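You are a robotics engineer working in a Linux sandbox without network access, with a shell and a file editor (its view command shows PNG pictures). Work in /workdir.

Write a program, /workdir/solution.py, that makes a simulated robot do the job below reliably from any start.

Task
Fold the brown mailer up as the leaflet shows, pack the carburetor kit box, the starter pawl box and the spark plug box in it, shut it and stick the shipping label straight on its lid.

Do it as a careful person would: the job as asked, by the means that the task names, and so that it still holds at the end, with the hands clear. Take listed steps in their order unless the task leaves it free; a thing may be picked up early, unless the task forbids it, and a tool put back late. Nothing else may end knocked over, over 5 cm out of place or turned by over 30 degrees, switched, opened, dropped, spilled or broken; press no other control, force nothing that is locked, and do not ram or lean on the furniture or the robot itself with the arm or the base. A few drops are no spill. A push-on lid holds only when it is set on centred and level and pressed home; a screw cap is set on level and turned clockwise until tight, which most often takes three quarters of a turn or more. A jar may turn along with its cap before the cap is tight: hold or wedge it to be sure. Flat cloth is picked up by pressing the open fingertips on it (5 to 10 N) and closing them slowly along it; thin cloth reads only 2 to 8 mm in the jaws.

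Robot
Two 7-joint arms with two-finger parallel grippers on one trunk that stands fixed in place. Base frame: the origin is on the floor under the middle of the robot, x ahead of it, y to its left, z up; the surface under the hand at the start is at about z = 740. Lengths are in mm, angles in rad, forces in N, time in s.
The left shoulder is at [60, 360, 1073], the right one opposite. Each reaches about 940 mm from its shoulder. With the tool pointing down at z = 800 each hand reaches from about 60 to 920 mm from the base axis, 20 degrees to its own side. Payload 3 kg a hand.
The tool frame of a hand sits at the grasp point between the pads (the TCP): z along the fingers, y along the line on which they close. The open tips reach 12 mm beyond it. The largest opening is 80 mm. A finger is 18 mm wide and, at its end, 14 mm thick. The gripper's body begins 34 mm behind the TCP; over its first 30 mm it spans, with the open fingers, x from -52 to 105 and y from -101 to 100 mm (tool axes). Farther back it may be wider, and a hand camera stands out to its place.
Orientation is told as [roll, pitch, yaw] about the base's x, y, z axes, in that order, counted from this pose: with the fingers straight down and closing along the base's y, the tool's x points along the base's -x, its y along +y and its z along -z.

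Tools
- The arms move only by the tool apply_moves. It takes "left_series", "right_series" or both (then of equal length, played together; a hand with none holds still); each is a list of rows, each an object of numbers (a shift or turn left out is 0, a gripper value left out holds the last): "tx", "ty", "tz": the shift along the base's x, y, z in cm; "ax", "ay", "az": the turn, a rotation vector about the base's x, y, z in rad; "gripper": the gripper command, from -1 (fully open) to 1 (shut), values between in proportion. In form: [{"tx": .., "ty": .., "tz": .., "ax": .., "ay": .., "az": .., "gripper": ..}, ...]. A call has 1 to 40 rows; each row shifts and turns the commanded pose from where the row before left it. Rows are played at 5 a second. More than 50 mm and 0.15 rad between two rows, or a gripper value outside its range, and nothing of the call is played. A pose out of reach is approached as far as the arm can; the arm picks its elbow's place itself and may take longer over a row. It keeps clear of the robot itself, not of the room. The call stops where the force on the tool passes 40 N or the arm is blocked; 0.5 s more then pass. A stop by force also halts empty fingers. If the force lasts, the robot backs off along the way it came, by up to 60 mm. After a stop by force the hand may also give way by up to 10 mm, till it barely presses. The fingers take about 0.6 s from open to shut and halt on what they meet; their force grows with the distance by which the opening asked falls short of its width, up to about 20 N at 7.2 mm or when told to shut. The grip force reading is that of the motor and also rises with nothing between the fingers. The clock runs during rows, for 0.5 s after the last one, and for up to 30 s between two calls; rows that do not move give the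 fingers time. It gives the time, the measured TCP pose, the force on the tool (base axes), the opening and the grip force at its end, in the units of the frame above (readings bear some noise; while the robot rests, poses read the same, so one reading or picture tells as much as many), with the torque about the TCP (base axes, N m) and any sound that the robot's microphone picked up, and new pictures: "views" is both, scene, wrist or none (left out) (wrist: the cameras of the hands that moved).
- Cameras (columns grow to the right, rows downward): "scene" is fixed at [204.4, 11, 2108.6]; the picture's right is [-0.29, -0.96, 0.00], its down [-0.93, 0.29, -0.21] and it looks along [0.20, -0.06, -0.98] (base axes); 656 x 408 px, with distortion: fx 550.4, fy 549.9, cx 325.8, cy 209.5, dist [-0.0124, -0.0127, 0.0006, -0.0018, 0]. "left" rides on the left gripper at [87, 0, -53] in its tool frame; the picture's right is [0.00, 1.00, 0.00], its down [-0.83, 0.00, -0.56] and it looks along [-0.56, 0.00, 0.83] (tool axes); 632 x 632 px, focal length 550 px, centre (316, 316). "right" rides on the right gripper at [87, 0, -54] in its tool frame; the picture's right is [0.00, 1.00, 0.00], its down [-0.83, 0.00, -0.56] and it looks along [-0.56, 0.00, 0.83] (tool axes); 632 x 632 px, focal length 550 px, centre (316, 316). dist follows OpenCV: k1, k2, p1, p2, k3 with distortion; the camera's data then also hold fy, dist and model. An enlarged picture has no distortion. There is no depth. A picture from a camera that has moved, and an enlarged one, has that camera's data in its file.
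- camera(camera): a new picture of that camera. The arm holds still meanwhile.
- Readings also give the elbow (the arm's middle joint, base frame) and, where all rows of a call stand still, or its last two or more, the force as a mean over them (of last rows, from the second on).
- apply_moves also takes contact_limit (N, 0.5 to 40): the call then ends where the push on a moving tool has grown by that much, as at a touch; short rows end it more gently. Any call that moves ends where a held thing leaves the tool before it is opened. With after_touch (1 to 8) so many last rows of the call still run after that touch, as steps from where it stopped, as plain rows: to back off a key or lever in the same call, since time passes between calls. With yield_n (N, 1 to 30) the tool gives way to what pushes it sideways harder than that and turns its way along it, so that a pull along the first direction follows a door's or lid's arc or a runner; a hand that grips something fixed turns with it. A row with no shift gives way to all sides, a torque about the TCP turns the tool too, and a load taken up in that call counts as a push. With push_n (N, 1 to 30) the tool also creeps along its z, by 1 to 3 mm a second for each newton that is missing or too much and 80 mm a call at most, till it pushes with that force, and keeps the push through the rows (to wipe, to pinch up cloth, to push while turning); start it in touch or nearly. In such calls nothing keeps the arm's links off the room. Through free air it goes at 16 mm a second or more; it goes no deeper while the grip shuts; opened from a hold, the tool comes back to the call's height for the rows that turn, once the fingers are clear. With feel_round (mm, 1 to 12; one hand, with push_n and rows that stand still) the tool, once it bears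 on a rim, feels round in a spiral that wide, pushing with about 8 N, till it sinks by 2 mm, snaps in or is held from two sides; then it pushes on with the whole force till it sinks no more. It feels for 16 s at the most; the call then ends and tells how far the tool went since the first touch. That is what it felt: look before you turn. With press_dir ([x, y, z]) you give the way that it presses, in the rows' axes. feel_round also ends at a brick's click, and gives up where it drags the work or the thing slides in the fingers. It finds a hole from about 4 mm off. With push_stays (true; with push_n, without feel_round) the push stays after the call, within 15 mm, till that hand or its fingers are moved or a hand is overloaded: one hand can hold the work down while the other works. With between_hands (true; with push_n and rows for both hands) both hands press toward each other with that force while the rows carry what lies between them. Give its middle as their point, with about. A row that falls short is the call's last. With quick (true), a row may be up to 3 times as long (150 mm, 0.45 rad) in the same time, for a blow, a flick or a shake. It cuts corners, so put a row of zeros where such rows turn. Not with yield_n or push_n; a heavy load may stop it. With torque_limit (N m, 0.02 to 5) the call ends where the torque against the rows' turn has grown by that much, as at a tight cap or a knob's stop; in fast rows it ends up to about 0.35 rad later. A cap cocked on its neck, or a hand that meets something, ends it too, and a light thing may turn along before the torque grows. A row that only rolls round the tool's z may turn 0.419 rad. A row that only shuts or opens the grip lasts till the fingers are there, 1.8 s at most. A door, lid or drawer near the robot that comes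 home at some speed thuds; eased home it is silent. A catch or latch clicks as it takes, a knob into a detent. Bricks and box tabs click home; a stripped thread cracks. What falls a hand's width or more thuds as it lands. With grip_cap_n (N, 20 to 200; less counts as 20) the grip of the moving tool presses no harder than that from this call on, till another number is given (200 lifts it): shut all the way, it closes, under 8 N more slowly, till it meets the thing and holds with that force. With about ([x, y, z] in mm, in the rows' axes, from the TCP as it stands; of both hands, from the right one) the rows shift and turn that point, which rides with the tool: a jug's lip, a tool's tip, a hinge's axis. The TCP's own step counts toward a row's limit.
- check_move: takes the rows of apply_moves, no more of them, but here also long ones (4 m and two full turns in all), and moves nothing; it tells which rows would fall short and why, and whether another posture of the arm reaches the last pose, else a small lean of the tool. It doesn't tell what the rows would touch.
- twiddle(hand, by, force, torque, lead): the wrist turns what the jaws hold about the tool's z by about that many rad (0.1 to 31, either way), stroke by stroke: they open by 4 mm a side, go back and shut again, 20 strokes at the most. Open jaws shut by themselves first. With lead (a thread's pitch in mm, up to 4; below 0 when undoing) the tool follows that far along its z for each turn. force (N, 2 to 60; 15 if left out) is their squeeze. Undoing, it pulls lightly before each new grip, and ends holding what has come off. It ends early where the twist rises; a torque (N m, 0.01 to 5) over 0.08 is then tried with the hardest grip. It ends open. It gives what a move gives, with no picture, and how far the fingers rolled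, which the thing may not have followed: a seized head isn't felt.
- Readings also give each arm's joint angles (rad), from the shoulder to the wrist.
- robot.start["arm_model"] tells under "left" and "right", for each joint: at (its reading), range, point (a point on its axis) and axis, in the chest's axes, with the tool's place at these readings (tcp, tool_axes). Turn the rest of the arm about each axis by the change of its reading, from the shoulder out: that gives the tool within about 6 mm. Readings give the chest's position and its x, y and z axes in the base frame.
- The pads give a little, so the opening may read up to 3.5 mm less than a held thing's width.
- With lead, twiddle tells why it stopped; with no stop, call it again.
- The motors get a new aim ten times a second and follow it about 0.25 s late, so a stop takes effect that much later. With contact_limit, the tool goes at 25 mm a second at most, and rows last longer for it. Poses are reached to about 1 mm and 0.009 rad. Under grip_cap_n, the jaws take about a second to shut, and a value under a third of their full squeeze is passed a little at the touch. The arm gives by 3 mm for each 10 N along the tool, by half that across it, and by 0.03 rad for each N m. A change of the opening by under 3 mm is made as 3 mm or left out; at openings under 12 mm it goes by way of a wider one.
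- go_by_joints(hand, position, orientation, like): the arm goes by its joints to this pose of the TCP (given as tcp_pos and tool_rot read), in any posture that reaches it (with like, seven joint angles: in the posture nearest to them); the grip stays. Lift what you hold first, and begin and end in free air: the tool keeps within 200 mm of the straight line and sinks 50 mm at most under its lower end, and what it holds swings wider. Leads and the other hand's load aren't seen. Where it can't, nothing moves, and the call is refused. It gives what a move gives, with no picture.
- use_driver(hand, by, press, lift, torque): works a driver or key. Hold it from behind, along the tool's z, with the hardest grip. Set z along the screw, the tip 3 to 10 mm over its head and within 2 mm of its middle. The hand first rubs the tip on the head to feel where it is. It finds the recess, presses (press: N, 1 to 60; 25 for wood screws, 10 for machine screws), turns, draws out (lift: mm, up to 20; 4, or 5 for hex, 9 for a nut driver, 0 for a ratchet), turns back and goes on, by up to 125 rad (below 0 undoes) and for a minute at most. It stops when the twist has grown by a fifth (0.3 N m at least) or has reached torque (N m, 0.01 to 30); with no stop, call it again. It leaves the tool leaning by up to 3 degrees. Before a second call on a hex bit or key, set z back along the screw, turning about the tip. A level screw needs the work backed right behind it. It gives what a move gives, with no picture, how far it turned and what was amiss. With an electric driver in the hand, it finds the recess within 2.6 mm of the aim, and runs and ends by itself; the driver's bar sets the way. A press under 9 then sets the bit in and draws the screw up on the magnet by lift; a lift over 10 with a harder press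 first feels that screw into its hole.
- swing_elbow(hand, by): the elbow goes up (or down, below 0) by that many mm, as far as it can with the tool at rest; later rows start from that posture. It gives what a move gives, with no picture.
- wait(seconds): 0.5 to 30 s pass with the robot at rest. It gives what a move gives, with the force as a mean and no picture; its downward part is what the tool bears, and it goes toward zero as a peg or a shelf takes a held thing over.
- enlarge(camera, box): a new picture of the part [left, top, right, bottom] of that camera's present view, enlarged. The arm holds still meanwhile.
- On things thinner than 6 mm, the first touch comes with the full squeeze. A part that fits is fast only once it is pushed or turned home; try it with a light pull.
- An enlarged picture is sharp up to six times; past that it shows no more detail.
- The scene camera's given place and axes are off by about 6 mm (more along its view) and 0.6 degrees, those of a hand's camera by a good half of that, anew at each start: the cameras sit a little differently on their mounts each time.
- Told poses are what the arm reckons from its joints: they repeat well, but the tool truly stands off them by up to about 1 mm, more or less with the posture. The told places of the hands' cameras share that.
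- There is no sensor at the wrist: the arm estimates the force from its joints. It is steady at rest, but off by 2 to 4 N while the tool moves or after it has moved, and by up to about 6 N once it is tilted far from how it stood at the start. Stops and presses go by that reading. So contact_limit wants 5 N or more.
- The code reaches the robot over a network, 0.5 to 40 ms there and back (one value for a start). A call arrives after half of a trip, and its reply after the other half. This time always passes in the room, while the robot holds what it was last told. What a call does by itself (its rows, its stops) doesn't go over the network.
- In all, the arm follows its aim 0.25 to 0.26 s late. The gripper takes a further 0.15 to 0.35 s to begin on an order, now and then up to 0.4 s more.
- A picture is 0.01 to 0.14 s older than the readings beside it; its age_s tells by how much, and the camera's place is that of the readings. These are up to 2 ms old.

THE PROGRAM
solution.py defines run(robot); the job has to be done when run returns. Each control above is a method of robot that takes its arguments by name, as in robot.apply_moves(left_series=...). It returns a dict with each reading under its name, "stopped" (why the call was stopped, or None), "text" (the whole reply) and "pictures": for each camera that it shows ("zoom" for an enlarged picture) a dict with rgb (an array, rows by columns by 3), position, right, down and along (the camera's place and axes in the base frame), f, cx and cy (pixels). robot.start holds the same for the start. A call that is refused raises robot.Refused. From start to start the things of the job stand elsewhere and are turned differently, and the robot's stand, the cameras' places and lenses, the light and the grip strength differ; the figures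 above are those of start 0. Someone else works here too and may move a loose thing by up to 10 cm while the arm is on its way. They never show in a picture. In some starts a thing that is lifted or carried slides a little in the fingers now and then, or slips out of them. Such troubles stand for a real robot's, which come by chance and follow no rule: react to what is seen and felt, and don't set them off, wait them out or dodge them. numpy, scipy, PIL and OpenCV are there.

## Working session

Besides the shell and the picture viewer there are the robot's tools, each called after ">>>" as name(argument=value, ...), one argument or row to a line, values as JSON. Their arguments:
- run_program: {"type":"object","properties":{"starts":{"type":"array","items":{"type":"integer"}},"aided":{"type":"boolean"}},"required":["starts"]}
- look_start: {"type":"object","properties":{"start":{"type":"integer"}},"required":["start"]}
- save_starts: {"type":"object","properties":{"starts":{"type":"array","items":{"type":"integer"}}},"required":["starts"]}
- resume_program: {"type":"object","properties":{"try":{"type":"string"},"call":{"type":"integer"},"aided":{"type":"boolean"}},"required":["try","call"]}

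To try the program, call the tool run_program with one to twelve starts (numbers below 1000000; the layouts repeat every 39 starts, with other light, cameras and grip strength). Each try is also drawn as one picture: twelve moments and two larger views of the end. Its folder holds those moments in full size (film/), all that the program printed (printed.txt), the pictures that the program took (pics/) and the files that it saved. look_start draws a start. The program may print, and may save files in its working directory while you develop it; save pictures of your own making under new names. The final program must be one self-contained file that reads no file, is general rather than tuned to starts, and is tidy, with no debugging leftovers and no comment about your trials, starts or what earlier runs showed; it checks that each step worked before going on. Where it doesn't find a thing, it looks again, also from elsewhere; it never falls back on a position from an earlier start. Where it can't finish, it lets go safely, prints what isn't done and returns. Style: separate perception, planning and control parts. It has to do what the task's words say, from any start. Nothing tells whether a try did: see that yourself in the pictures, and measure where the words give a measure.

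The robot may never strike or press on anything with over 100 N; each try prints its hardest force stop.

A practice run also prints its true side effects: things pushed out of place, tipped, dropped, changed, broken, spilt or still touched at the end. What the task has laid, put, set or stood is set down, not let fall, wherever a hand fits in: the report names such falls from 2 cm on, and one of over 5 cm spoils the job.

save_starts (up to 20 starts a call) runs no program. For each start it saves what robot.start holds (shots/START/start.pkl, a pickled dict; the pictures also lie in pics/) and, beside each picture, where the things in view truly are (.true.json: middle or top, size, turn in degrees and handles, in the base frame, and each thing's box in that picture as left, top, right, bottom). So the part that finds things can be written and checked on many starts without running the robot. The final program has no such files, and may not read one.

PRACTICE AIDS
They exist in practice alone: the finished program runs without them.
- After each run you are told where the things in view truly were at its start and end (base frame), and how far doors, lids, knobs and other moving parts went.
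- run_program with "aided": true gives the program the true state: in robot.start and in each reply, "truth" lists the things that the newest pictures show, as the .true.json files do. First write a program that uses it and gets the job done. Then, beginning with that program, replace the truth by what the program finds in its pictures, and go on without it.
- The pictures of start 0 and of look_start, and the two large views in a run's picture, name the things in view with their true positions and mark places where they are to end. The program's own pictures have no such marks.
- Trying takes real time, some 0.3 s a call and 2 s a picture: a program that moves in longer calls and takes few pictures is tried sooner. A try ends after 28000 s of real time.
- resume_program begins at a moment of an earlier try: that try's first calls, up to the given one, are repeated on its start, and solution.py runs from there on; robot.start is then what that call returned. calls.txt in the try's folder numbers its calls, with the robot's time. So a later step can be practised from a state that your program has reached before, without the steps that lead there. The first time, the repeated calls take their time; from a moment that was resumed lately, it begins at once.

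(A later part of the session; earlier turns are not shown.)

```bash
cd /workdir; for f in com front back ears side close label job; do echo "### $f"; cat dev/$f.py; done
```

```text
### com
def here(b):
    m=b.T['brown mailer'];return Fr(m['centre'],m['yaw'])
def rep(b,tag,h=None,cam=None):
    if cam: b.cam(cam)
    F=here(b)
    print(f'#{b.n} {tag}:',b.angles(),*[f"{k[0]}F={F.of(k).R.T@b.force(k)}" for k in([h] if h else [])])
def park(b,h):
    F=here(b).of(h);b.go(h,[b.cmd[h]+F.d(0,0,12),b.cmd[h]+F.d(110,0,80),F(260,-40,200,45)])
def hold(b,h,n,u,v,t,lean,w=0):
    F=here(b).of(h);b.go(h,[F(u,v,120,t,lean,w),F(u,v,40,t,lean,w)],step=30);b.go(h,F(u,v,22,t,lean,w),step=9)
    kw=dict(push_n=n,push_stays=True,press_dir=[0,0,-1])
    b.stay(h,14,**kw);f=b.force(h)
    c=b.cmd[h]+f*A(.35,.35,0);b.go(h,[c]*4,**kw);print('hold',f,b.force(h))

class Edge:
    """poses of a finger pair whose side faces look at a free edge"""
    def __init__(s,F,pt,out,t,w=14):
        s.F,s.pt,s.out,s.t,s.w=F,A(*pt),A(*out),t,w;s.al=A(-out[1],out[0]);s.o3=F.d(*out,0);s.a3=F.d(*s.al,0);s.half=w/2+13.3;s.c=A(0,0,0)
    def corner(s,R,k,l=0): return R@A(-9*np.sign(R[:,0]@s.o3),k*s.half*np.sign(R[:,1]@s.a3),TIP-l)
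    def __call__(s,d,z,lam=0,k=0,roll=0,sw=0,l=0):
        P=s.F(0,0,0,s.t+sw,s.out*lam+s.al*roll,s.w)
        return P._replace(p=s.F.p(*(s.pt+s.out*d+s.al*k*s.half),z)-s.corner(P.R,k,l)+s.c)
    def where(s,P,k=0,l=0):
        q=s.F.inv(P.p+s.corner(P.R,k,l)-s.c);return A((q[:2]-s.pt)@s.out,q[2])
def get_under(b,h,E,L,parts=(),N0=8,dbg=True):
    """ends with the edge 20 mm up, 15 mm above the fingertips; E.c is set so that E(0,0) is the resting edge"""
    def pr(tag):
        if dbg: print('  ',tag,E.where(b.pose(h),1),E.where(b.pose(h),-1),f'N {b.force(h)@E.o3:.1f} Fz {b.force(h)[2]:.1f}',b.ang(*parts),b.T['brown mailer']['centre'],b.force(OTHER[h]))
    sw=deg(1.25/E.half);m=lambda d,z:E(d,z,0,1,0,sw);ret=lambda H:L-np.sqrt(L*L-H*H)
    b.go(h,[E(14,70),E(14,30)],step=30);b.go(h,E(9,10),step=7)
    r=b.go(h,E(8,-8),step=2.5,contact_limit=5);z0=E.where(b.pose(h))[1]
    if not r['stopped'] and not b.dry:
        b.go(h,[E(3,0,12,l=9),E(0,0,20,l=14),E(-ret(10),10,22,l=15),E(-ret(20),20,24,l=15)],step=3,turn=3,views='wrist');pr('overhang');return
    if not b.dry:E.c=z0*Z
    b.go(h,[m(8,2.5),m(4,1.5)],step=3);dz=1.5-E.where(b.pose(h),1)[1]
    f0=b.force(h)@E.o3;d=-2.
    for i in range(6):
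        b.go(h,m(d,.4+dz),step=4);N=b.force(h)@E.o3-f0;dz+=np.clip(.4-E.where(b.pose(h),1)[1],-1,1)
        if N>N0-1.5 or b.dry and i:break
        d-=np.clip((N0-N)*.5,1,3)
    pr(f'caught {d:.1f} f0 {f0:.1f}');d0=E.where(b.pose(h),1)[0]+.7;d-=.3
    e=(d+d0)/2-ret(20)-.5
    b.go(h,[E(d-ret(8.5),8.5,0,1,-8.5,sw,1.5),E(d-ret(8.5),8.5,0,-1,-8.5,-sw,6.5),E(e,20,0,-1,-8.5,-sw,6),E(e,20,0,-1,11,-sw,5),E(e,20,0,1,11,sw,12),E(e,20,0,1,0,sw,11),E(e,20,0,0,0,0,11)],step=2.5,turn=2,views='both');pr(f'walked {tip(b)}')
    E.c=E.c+d0*E.o3
def swing(h,E,R,th,l,lam,pre=0):
    """the edge of a flap of length R at angle th lies l above the fingertips, or they bear on its face l from the edge"""
    def f(a):
        r=R-pre
        if th>=90-a: return E((r-l)*cos(th)-R,(r-l)*sin(th),a)
        return E(r*cos(th)-R,r*sin(th),a,l=l)
    return leanest(h,f,lam)
def on_wall(F,u,th,r,t,lam,sgn=-1,w=14):
    """leading corner on the outer face of the front (sgn -1) or back wall at angle th, radius r"""
    E=Edge(F,(u,sgn*61.7),(0,sgn),t,w);n=1.4+max(0,18*sin(lam+th-180));return E(r*cos(th)+n*sin(th),1.4+r*sin(th)-n*cos(th),lam)
def drag(b,h,x,y,v=20):
    F=here(b).of(h);d=(A(x,y,740)-F.o)*1.03;b.go(h,[F(0,v,120,0,(10,0)),F(0,v,40,0,(10,0))],step=30);b.go(h,F(0,v,20,0,(10,0)),step=9)
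    b.stay(h,10,push_n=8,press_dir=[0,0,-1])
    b.go(h,b.cmd[h]+d,step=12,push_n=8,press_dir=[0,0,-1]);b.go(h,b.cmd[h]+100*Z,step=25,views='wrist')
    if b.dry:
        for t in b.r.s['truth']:
            if t['name']=='brown mailer':t['centre']=[x,y,741]
        b.note(b.r.s)
def lift(b,h,dz=100): b.go(h,[b.cmd[h]+12*Z,b.cmd[h]+dz*Z],step=25)
def slack(h,P):
    z=P.R[:,2];d=P.p-207*z-A(60,-360*SIDE[h],1073);a=d@z
    return 719-np.hypot(a,np.linalg.norm(d-a*z)-88)
def leanest(h,f,lam,need=14):
    while lam>0 and slack(h,f(lam))<need: lam=max(0,lam-1)
    return f(lam)
def tip(b):
    a=np.cumsum([b.T.get(n,{}).get('now',0) for n in('back wall','lid','tuck flap')]);L=A(64.8,119,58.5)
    return A(L@cos(a)-242.3,L@sin(a)+1.4,np.hypot(L@cos(a),L@sin(a)))
### front
def begin(b,h,P,want=40):
    K=b.arm[h];az=np.arctan2(360+P.p[1]*SIDE[h],P.p[0]-60)
    q=K.ease(A(az-1,.75,.9,2.4,-1.2,.65,az+.8-rad(P.yaw*SIDE[h])),P,20,0)[1]
    for i in range(6):q=K.solve(q,P,want)
    b.joints(h,P,q);b.go(h,P)
def front(b,var=0):
    F=here(b);L=F.of('left')
    begin(b,'left',L(100,-130,130,180,w=14),50);begin(b,'right',F(100,50,140,180,(15,15)),45)
    hold(b,'right',18,-30,33,180,(14,24));h='left';F=here(b).of(h)
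    E=Edge(F,(32,-126.3),(0,-1),180);get_under(b,h,E,64.6,['front wall'],dbg=False);rep(b,'under',h)
    W=lambda th,r=56:on_wall(F,32,th,r,180,np.interp(th,(55,120),(35,44)))
    b.go(h,[swing(h,E,64.6,th,l,lam,.5) for th,l,lam in((24,11,10),(32,10,22),(42,9,32),(55,8,35))]+[W(th) for th in range(70,151,10)],step=8,views='wrist');rep(b,'150',h)
    b.wait(6)
    b.go(h,[W(th,58) for th in(125,100,70)],step=15,views='wrist');rep(b,'rest',h)
    b.go(h,[W(th,58) for th in(100,125,140,150)+((157,) if var else ())],step=10,views='wrist');rep(b,f'again {var}',h)
    b.wait(3 if var else 20)
    b.go(h,[W(th,58) for th in(140,120,100,70)],step=15,views='wrist');rep(b,'rest',h)
### back
def back(b):
    F=here(b);L=F.of('left');P=['back wall','lid','tuck flap']
    b.go('left',[L(230,-80,170,180),L(260,100,170,180),L(130,290,120,180)]);b.go('right',[F(60,20,170,120,(5,10)),F(30,-10,170,0,(0,-5))])
    hold(b,'right',18,-20,-30,0,(0,-10));h='left';F=here(b).of(h)
    E=Edge(F,(30,304),(0,1),180);R=242.3;get_under(b,h,E,R,P)
    lam=lambda th:np.interp(th,(5,20,55),(0,22,35))
    for ths in((7,10,15),(20,25,30,35),(40,50,55,60,65,75),(85,95,105)):
        b.go(h,[swing(h,E,R,th,np.interp(th,(10,55,60,70),(11,6,7,30)),lam(th),np.interp(th,(7,20),(.5,-.5))) for th in ths],step=8,views='both');rep(b,f'{ths} {E.where(b.pose(h))} {tip(b)}',h)
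    b.wait(5)
    b.go(h,[swing(h,E,R,th,28,lam(th),-3) for th in(90,75,65,55,45)],step=15,views='scene');rep(b,'free')
    G=Edge(F,(30,61.7),(0,1),180);a,c=b.T['back wall']['now'],b.T['lid']['now']
    if b.dry:a,c=50,10
    k=64.8*A(cos(a),sin(a));e=A(cos(a+c),sin(a+c));n=A(e[1],-e[0]);top=k+177*e;p0=k+e*(30-k[1]+55*e[0])/e[1]+55*n
    b.go(h,[leanest(h,lambda l:G(*q,l),35) for q in(top-25*e+62*n,top-80*e+60*n,p0)],step=15,views='both');rep(b,f'behind {top} {p0} {b.cmd[h].lean}',h)
    W=lambda th,r=56:on_wall(F,30,th,r,180,np.interp(th,(125,145),(40,38)),1)
    for ths in((80,),(90,100,110),(120,130),(140,),(145,),(150,)):
        b.go(h,[W(th) for th in ths],step=5,views='both');rep(b,f'{ths} {b.force("right")}',h)
    b.wait(12);rep(b,'held',h,'scene')
    b.go(h,[W(th) for th in(130,110,90,70)]+[G(100,45,30),leanest(h,lambda l:G(160,160,l),20)],step=10);rep(b,'free',h,'scene')
    b.go('right',b.cmd['right']+F.d(0,0,100),step=20);rep(b,'free',h,'scene')
### ears
def on_ear(F,sgn,wall,eps,gap=0):
    """a finger on the outside of the front (sgn -1) or back ear, folded by eps"""
    s,c=cos(wall),sin(wall);up=A(0,sgn*s,c);inw=A(0,-sgn*c,s);al=cos(eps)*X+sin(eps)*inw;n=sin(eps)*X-cos(eps)*inw
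    p=A(95.3,sgn*61.7,1.4)+(34-38*s*sin(eps))*up+np.interp(eps,(90,130),(41,47))*al+(1.4+gap)*n;z=35
    if sgn<0:
        t=np.interp(eps,(60,150),(0,-18));return F(*(p+n*(13.3*abs(sin(eps-t))+9*abs(cos(eps-t))))[:2],z,t)
    lam=np.interp(eps,(0,30,60,100,150),(30,19,11,9,14));e=min(max(eps,0),90)
    return F(*(p-(p[2]-z)*lam/57*al)[:2],z,90-e,lam*A(cos(e),-sin(e)),80,(np.interp(eps,(85,100),(0,-9)),-40,TIP))
def fold_ear(b,h,sgn,top=150):
    F=here(b).of(h);w='back' if sgn>0 else 'front';wall=b.T[w+' wall']['now'];name=f'{h} {w} ear'
    P=lambda e,g=0:on_ear(F,sgn,wall,e,g);S=P(-8,7);ax=-S.R[:,2]
    b.go(h,[S+ax*130,S+ax*50],step=35);b.go(h,S,step=12)
    for es in((0,15,30,45),(60,75,90),(105,120,135,top)):
        b.go(h,[P(e) for e in es],step=8,views='both');rep(b,f'{name} {es}',h)
    b.wait(12)
    b.go(h,[P(e) for e in(130,110,90,70)]+[P(70,6)],step=12);b.go(h,b.cmd[h]-b.cmd[h].R[:,2]*110,step=30,views='both');rep(b,'free',h)
def pin(G,r,w,z=36,u=66,tilt=5):
    """fingers round the front wall; r rolls the blank about the side crease on the hand's own side"""
    return G(99-(99-u)*cos(r)+z*sin(r),-61.7-z*sin(tilt),(99-u)*sin(r)+z*cos(r),90,(17+r,-tilt),w)
def pinch(b,o):
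    G=here(b).of(o)
    b.travel(o,[pin(G,0,40,130)+G.d(60,0,0),pin(G,0,40,110)],40)
    b.go(o,[pin(G,0,40,70),pin(G,0,36)],step=15);b.go(o,[pin(G,0,18)]*2+[pin(G,0,8)]*3+[pin(G,0,0)]*4,views='both');rep(b,f'pinched {b.last[o+"_grip_width"]}',o)
    return G
def unpinch(b,o,G):
    b.go(o,[pin(G,0,30)]*4+[pin(G,0,30,130)],step=20,views='both');rep(b,'unpinched',o)
def ears(b,h,back=True):
    o=OTHER[h];G=here(b).of(o);F=here(b).of(h)
    if back:
        b.travel(o,[G(200,-40,170,90,(10,0),80),G(185,0,120,90,(18,0),80)]);b.travel(h,[F(230,-20,170,70,(15,0),80),F(230,20,170,90,(20,0),80)],55)
        hold(b,o,12,185,0,90,(18,0),80);fold_ear(b,h,1)
    lift(b,o,130);b.travel(h,F(220,-60,150,0),30);G=pinch(b,o);fold_ear(b,h,-1);return G
def shift(b,o,G,dx,dy):
    N=Fr(G.o+A(dx,dy,0),G.yaw,G.side);b.go(o,pin(N,0,0),step=8,views='scene')
    if b.dry:
        for t in b.r.s['truth']:
            if t['name']=='brown mailer':t['centre']=N.o.tolist()
        b.note(b.r.s)
    rep(b,f'shifted {N.o}');return N
### side
def on_side(F,phi,top,inner,r,lam,w=None,dz=0):
    """the inner finger on the inner wall, r from its crease; without w the outer finger backs the outer wall"""
    e=lambda a:A(cos(a),sin(a));psi=phi+top+inner;K=A(99,1.4)+65*e(phi)+6.5*e(phi+top)
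    if psi<90-lam: q,at=K+61.8*e(psi),lambda w:(0,w/2+13.3,TIP-61.8+r)
    else: q,at=K+r*e(psi)+1.4*e(psi-90),lambda w:(0,w/2+13.3*(psi<180-lam),TIP)
    if w is None:w=(101.9+q[1]*cos(phi)-q[0])/cos(lam)
    return F(q[0],0,q[1]+dz,0,(lam,0),w,at(w))
def ang(b,n,dflt): return dflt if b.dry else b.T[n]['now']
def raise_side(b,h,G):
    o=OTHER[h];F=G.of(h);b.travel(h,F(255,0,130,0,(20,0),36))
    E=lambda u,z:F(u,0,z,0,(20,0),36,(0,18+13.3,TIP-16))
    b.move(**{o:[pin(G,r,0) for r in(4,8,12,12,12,12)],h:[E(250,z) for z in(110,100,90,80)]+[E(242,65),E(224,65)]},step=10,turn=4)
    b.move(**{o:[pin(G,r,0) for r in(8,4,0)],h:[E(u,65) for u in(223,220,216)]},turn=2)
    b.go(h,[on_side(F,*k) for k in((35,8,7,46,20,36),(45,13,12,46,20,36))],step=8,views='wrist');rep(b,'raised',h)
def press_ear(b,o,G):
    th=ang(b,'back wall',68);C=lambda t,dz=0:G(96.5,61.7+60.3*cos(t)-33*sin(t)-2,1.4+60.3*sin(t)+33*cos(t)+dz,0,(0,-8),80,(0,46.6,TIP))
    b.travel(o,[C(th,70)+G.d(0,-25,0),C(th,35)]);b.go(o,C(th,8),step=9);kw=dict(push_n=14,push_stays=True,press_dir=[0,0,-1])
    b.stay(o,7,**kw);d=b.cmd[o].p-C(th).p;b.go(o,[C(t)+d for t in np.linspace(th,92,8)[1:]]+[C(92)+d],views='both',**kw);rep(b,f'ear pressed {d}',o);b.show([o])
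def roll_side(b,h,F):
    F=F.of(h);S=lambda *k,**kw:on_side(F,*k,**kw)
    def go(P,step=7):
        r=b.go(h,P,views='wrist',step=step,turn=5);a=b.ang(h+' outer wall',h+' wall top',h+' inner wall')
        print(b.n,F.inv(b.pose(h).p),round(P[-1].w,1),a,F.R.T@b.force(h),r[h+'_grip_width'],r[h+'_grasp_force'],F.inv(A(*b.T['brown mailer']['centre']))[:2],[l[:90] for l in r['text'].split('\n') if 'click' in l or 'sound' in l])
        return a[1] or 0
    go([S(60,20,15,44,20,42),S(75,30,15,42,22,49),S(85,44,14,40,24,49),S(88,57,15,40,24,49),S(89.5,68,27,40,24)])
    go([S(89.5,72,25,r,24) for r in(33,26,19,13,9,9,9)])
    go([S(89.5,86,25,9,21,dz=-1.5),S(89.5,100,28,9,18,dz=-3)]+[S(89.5,100,28,9,18,dz=-3)]*10,3)
    go([S(89.5,100,45,16,12,dz=-2),S(89.5,98,56,28,5,dz=-1),S(89.5,94,65,41,0)],5)
    Q=lambda z,w:F(100.9-max(w,9.3)/2,0,z,0,w=w)
    go([Q(28,19),Q(28,15),Q(28.5,12),Q(28.5,12)]);t=go([Q(28.5,0)]*5)
    if t<84:t=go([Q(24,0),Q(21,0),Q(19,0),Q(17,0)])
    if t<84:t=go([Q(19,7)]*5)
    if t<84:t=go([Q(17,7),Q(15,7)])
    if t<84:t=go([Q(17,12)]*5)
    go([b.cmd[h].grip(30)]*4);go([F(95.8,0,130,0,w=30)],25)
    if ang(b,h+' inner wall',90)+ang(b,h+' wall top',90)<168:raise Stop('not locked')
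def sides(b,G):
    st=dict(front=85,back=68,lid=-22,fear=90,bear=90);b.card(G,**st)
    raise_side(b,'right',G);F=G.of('right')
    b.go('right',[on_side(F,*k) for k in((60,15,15,44,18,36),(80,20,15,42,12,36),(60,13,12,44,18,36),(40,9,9,46,20,36),(32,6,6,46,20,36))],step=10)
    unpinch(b,'left',G);press_ear(b,'left',here(b).of('left'));st.update(back=90);b.card(G,**st)
    F=here(b);b.go('right',on_side(F,45,13,12,46,20,36),step=8);roll_side(b,'right',F);second(b,G)
def second(b,G):
    F=here(b);st=dict(front=85,back=86,lid=-22,fear=90,bear=90,outerR=90,topR=90,innerR=90);b.card(G,**st)
    lift(b,'left',70);b.travel('left',F.of('left')(255,0,150,0,(20,0),36));b.cam('scene');rep(b,'first side')
    G=pinch(b,'right');G=shift(b,'right',G,10,-60);b.card(G,**st);raise_side(b,'left',G);roll_side(b,'left',G);unpinch(b,'right',G)
### close
BOX=dict(front=88,back=86,fear=90,bear=90,outer=90,top=90,inner=90)
def pack(b):
    h='left';F=here(b);L=F.of(h);b.card(F,lid=-22,**BOX);b.travel('right',F(260,-40,170,60,w=30))
    for n,u in(('carburetor kit box',-42),('starter pawl box',11),('spark plug box',51)):
        t=b.T[n];yaw=(t['yaw']+150)%180-150;w=t['size'][1];z=t['size'][2]-9
        P=lambda dz,w:Pose(A(*t['centre'][:2],740+z+TIP+dz),yaw,A(0,0),w)
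        b.travel(h,[b.cmd[h]+L.d(80,0,20),P(110,w+24)]);b.go(h,[P(25,w+24)],step=30);b.go(h,[P(0,w+24)],step=9);b.go(h,[P(0,w-7)]*4+[P(95,w-7)],step=25);print(n,b.last['left_grip_width'],b.force(h))
        Q=lambda z,w,u=u:L(u,4,z,0,(0,0),w)
        b.travel(h,[Q(105,w-7,170),Q(105,w-7)]);b.go(h,Q(42,w-7),step=22);b.go(h,Q(25.5,w-7),step=6);f=b.force(h);b.go(h,[Q(25.5,w+14)]*4+[Q(110,w+14)],step=25,views='wrist');rep(b,f'{f} {F.inv(A(*b.T[n]["centre"]))} {b.T[n]["yaw"]}')
class Lid:
    def __init__(s,wall,a): s.H=A(0,61.7+64.8*cos(wall),1.4+64.8*sin(wall));s.a=a;s.S=A(0,cos(a),sin(a));s.N=A(0,-sin(a),cos(a));s.C=s.H+119*s.S
def flap_pinch(G,D,tau,r,w,u=50,out=15):
    f=A(0,cos(D.a+tau),sin(D.a+tau));n=A(0,-f[2],f[1])
    return aim(G,D.C+r*f+u*X,-f*cos(out)-X*sin(out),n,w,(0,0,TIP))
def on_wing(F,D,eps,up=0,w=30):
    e=np.clip(eps,0,90);dirs=lambda a:(cos(a)*X+sin(a)*D.N,sin(a)*X-cos(a)*D.N);al,m=dirs(eps);ae,me=dirs(e)
    lam=np.interp(eps,(0,90,150),(18,28,52));z=-cos(lam)*D.S-sin(lam)*ae
    return aim(F,D.H+87.5*X+72*D.S+np.interp(eps,(90,130),(41,46))*al+1.4*m-up*z,z,-me,w,(np.interp(eps,(85,100),(0,-9)),-w/2,TIP))
def lid_of(b): w=ang(b,'back wall',86);return Lid(w,w+ang(b,'lid',-22))
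def wing(b,h,tau):
    o=OTHER[h];F=here(b).of(h);G=F.of(o);D=lid_of(b);P=lambda r,w:flap_pinch(G,D,tau,r,w)
    b.travel(o,[P(100,50)+G.d(90,-30,0),P(85,50)],40);b.travel(h,[on_wing(F,D,-18,90)+F.d(40,-20,0),on_wing(F,D,-18,60)],62)
    b.move(**{o:P(30,50),h:on_wing(F,D,-18)},step=15);b.go(o,[P(30,20)]*2+[P(30,0)]*5,views='scene');rep(b,f'flap pinched {b.last[o+"_grip_width"]}',o)
    for es in((0,15,30,45,60,75,90),(105,120,135,150)):
        b.go(h,[on_wing(F,D,e) for e in es],step=9,views='both');rep(b,f'{h} wing {es[-1]}',h)
    b.wait(5);b.go(h,[on_wing(F,D,e) for e in(130,110,90,75)]+[on_wing(F,D,75,70)],step=14,views='both');rep(b,'free',h);return G,D
def hold_rim(b,h,F,n=18):
    print('POST',b.q(h),b.arm[h].swivel(b.q(h)))
    P=lambda z:F(95.5,-5,z,90,(22,0),60,(-9,0,TIP))
    b.travel(h,[P(200)+F.d(60,-30,0),P(110)+F.d(20,-10,0)],40);b.go(h,P(80),step=9);b.stay(h,10,push_n=n,push_stays=True,press_dir=[0,0,-1]);print('rim',b.force(h),F.inv(b.pose(h).p-P(0).p+F.o))
def peg(G,D,tau,slack=0,r=34,up=0,u=15):
    """front fingertip on the flap, back fingertip on the lid"""
    beta=np.interp(D.a,(55,90,120,160),(0,18,33,38));g=180-tau-beta
    f=A(0,cos(D.a+tau),sin(D.a+tau));m=A(0,f[2],-f[1]);z=A(0,cos(D.a+180-beta),sin(D.a+180-beta));w=r*sin(g)+max(0,r*cos(g))*np.tan(rad(beta))+3.4+slack
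    return aim(G,D.C+r*f+1.4*m+u*X-(up+max(0,-13.3*np.tan(rad(90-g))))*z,z,A(0,z[2],-z[1]),w,(0,w/2,TIP))
def shut(b):
    F=here(b);b.card(F,lid=-22,**BOX);tau=ang(b,'tuck flap',0)
    G,D=wing(b,'left',tau);b.card(F,lid=-22,wingL=90,**BOX);b.go('right',[flap_pinch(G,D,tau,30,40)]*4+[flap_pinch(G,D,tau,90,40),flap_pinch(G,D,tau,100,40)+G.d(120,-30,0)],step=25,views='both');rep(b,'let go')
    tau=ang(b,'tuck flap',0);G,D=wing(b,'right',tau);b.card(F,lid=-22,wing=90,**BOX);hold_rim(b,'right',here(b));h='left';wall=ang(b,'back wall',86);b.card(F,lid=-35,wing=90,**BOX)
    path=[(np.interp(t,(0,50),(D.a,47)),t) for t in range(10,111,10)]
    b.go(h,[flap_pinch(G,Lid(wall,a),t,30,0) for a,t in path],views='both');rep(b,'flap turned',h);b.wait(4)
    b.go(h,[flap_pinch(G,Lid(wall,a),t,30,0) for a,t in((49,100),(52,85),(56,68))]);D=Lid(wall,56)
    b.go(h,[flap_pinch(G,D,68,30,36)]*4+[flap_pinch(G,D,68,85,36)],step=20,views='both');rep(b,'flap free',h)
    G=here(b).of(h);a=wall+ang(b,'lid',-30);tau=ang(b,'tuck flap',65);D=Lid(wall,a);b.card(F,lid=a-wall,wing=90,tuck=tau,**BOX)
    b.travel(h,[peg(G,Lid(wall,110),tau,25,up=60),peg(G,D,tau,25,up=45),peg(G,D,tau,25,up=20)],40);b.card(F,lid=90,wing=90,tuck=90,**BOX)
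    b.go(h,[peg(G,Lid(wall,a+k),t,sl) for k,t,sl in((0,tau,25),(4,85,16),(10,100,8),(18,112,2))],step=8,views='both');rep(b,'pegged',h)
    for As in((100,110,120),(130,140,150),(155,160)):
        b.go(h,[peg(G,Lid(wall,x),112) for x in As],step=9,views='both');rep(b,f'lid {As[-1]}',h)
    P=lambda v,z,lv,w=56:G(15,v,z,90,(0,lv),w,(0,-w/2,TIP));q=G.inv(b.cmd[h].p+b.cmd[h].R@A(0,21.5,TIP));print('back tip',q)
    b.go(h,[P(q[1]-3,q[2]-3,-24),P(-28,80,-10),P(-32,72,0)],step=4,views='both');rep(b,'down',h)
    b.go(h,P(-32,65,0),step=2,views='both');rep(b,'home',h);b.show([h])
    b.go(h,P(-32,130,0),step=20);lift(b,'right',80);b.wait(2);rep(b,'shut',None,'scene')
### label
def nip(F,v,z,w,lam,u=0):
    """the lower pad's tip at v, z"""
    return F(u,v,z,90,(0,-lam),w,(0,w/2,TIP))
def job(b):
    t=b.T['shipping label'];L=Fr(t['centre'],t['yaw'],1,815);h='right'
    lam={689:55,601:45,652:35}.get(round(t['centre'][0]),45);N=lambda v,z,w:nip(L,v,z,w,lam);K=b.arm[h]
    def tell(tag):
        t=b.T['shipping label'];print(tag,L.inv(A(*t['centre'])),t['yaw'],t['tilt'],t['foot_top_z'],b.force(h),b.last['right_grip_width'])
    m,q=K.best(N(-40,0,0));H=N(-60,90,0);m2,q=K.ease(q,H,20,0);print('POSTURE',lam,m,m2,q)
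    tv,tz=-50+14*sin(lam),-14*cos(lam)-3;w=(4-tz)/sin(lam)
    b.joints(h,H,q);S=N(tv-22,tz,w)
    b.go(h,[S+Z*30,S],step=20);b.go(h,N(tv,tz,w),step=6,views='wrist')
    b.go(h,[N(tv,tz+9,w),N(tv,tz+14,w/2),N(tv+2,tz+18,0)]+[N(tv+2,tz+18,0)]*3,step=5,views='wrist');tell('shut')
    b.go(h,[N(-30,30,0),N(-15,70,0),N(-5,130,0)],step=12,views='wrist');tell('up')
    if b.dry:return
    c=b.r.start['pictures']['scene']
    def look(tag):
        p=project(c,L.p(0,20,30));b.zoom('scene',[p[0]-55,p[1]-45,p[0]+55,p[1]+45]);tell(tag)
    look('hang')
    for v,z in((20,75),(10,50),(-8,14)):
        b.go(h,N(v,z,0),step=8,views='wrist');tell(f'{v} {z}')
    b.go(h,[N(-8,14,0).grip(16)]*4+[N(-40,16,16),N(-70,40,16)],step=7,views='wrist');look('end')
### job
def job(b):
    h='right';F=here(b);begin(b,h,F(0,0,60,0,w=80),55);b.go(h,F(0,0,12,0,w=80),step=16)
    kw=dict(push_n=6,press_dir=[0,0,-1]);b.stay(h,8,**kw);print(b.pose(h).p,b.force(h))
    P=b.cmd[h];b.go(h,P._replace(yaw=P.yaw+30),turn=6,views='wrist',**kw);rep(b,'twist 30, 6 N',h);print(b.last['right_wrist_torque'])
    kw['push_n']=15;b.stay(h,4,**kw);P=b.cmd[h];b.go(h,P._replace(yaw=P.yaw-30),turn=6,views='wrist',**kw);rep(b,'twist -30, 15 N',h);print(b.last['right_wrist_torque'])
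    P=b.cmd[h];b.go(h,P+A(-30,0,0),step=6,views='wrist',**kw);rep(b,'drag -30',h)
    b.go(h,b.cmd[h]+25*Z);F=here(b);b.go(h,[F(201,0,25,90,w=80),F(201,0,8,90,w=80)],step=35)
    kw['push_n']=10;b.stay(h,8,**kw);P=b.cmd[h];b.go(h,P._replace(yaw=P.yaw-20),turn=5,views='wrist',**kw);rep(b,'inner wall twist -20, 10 N',h);print(b.last['right_wrist_torque'])
```

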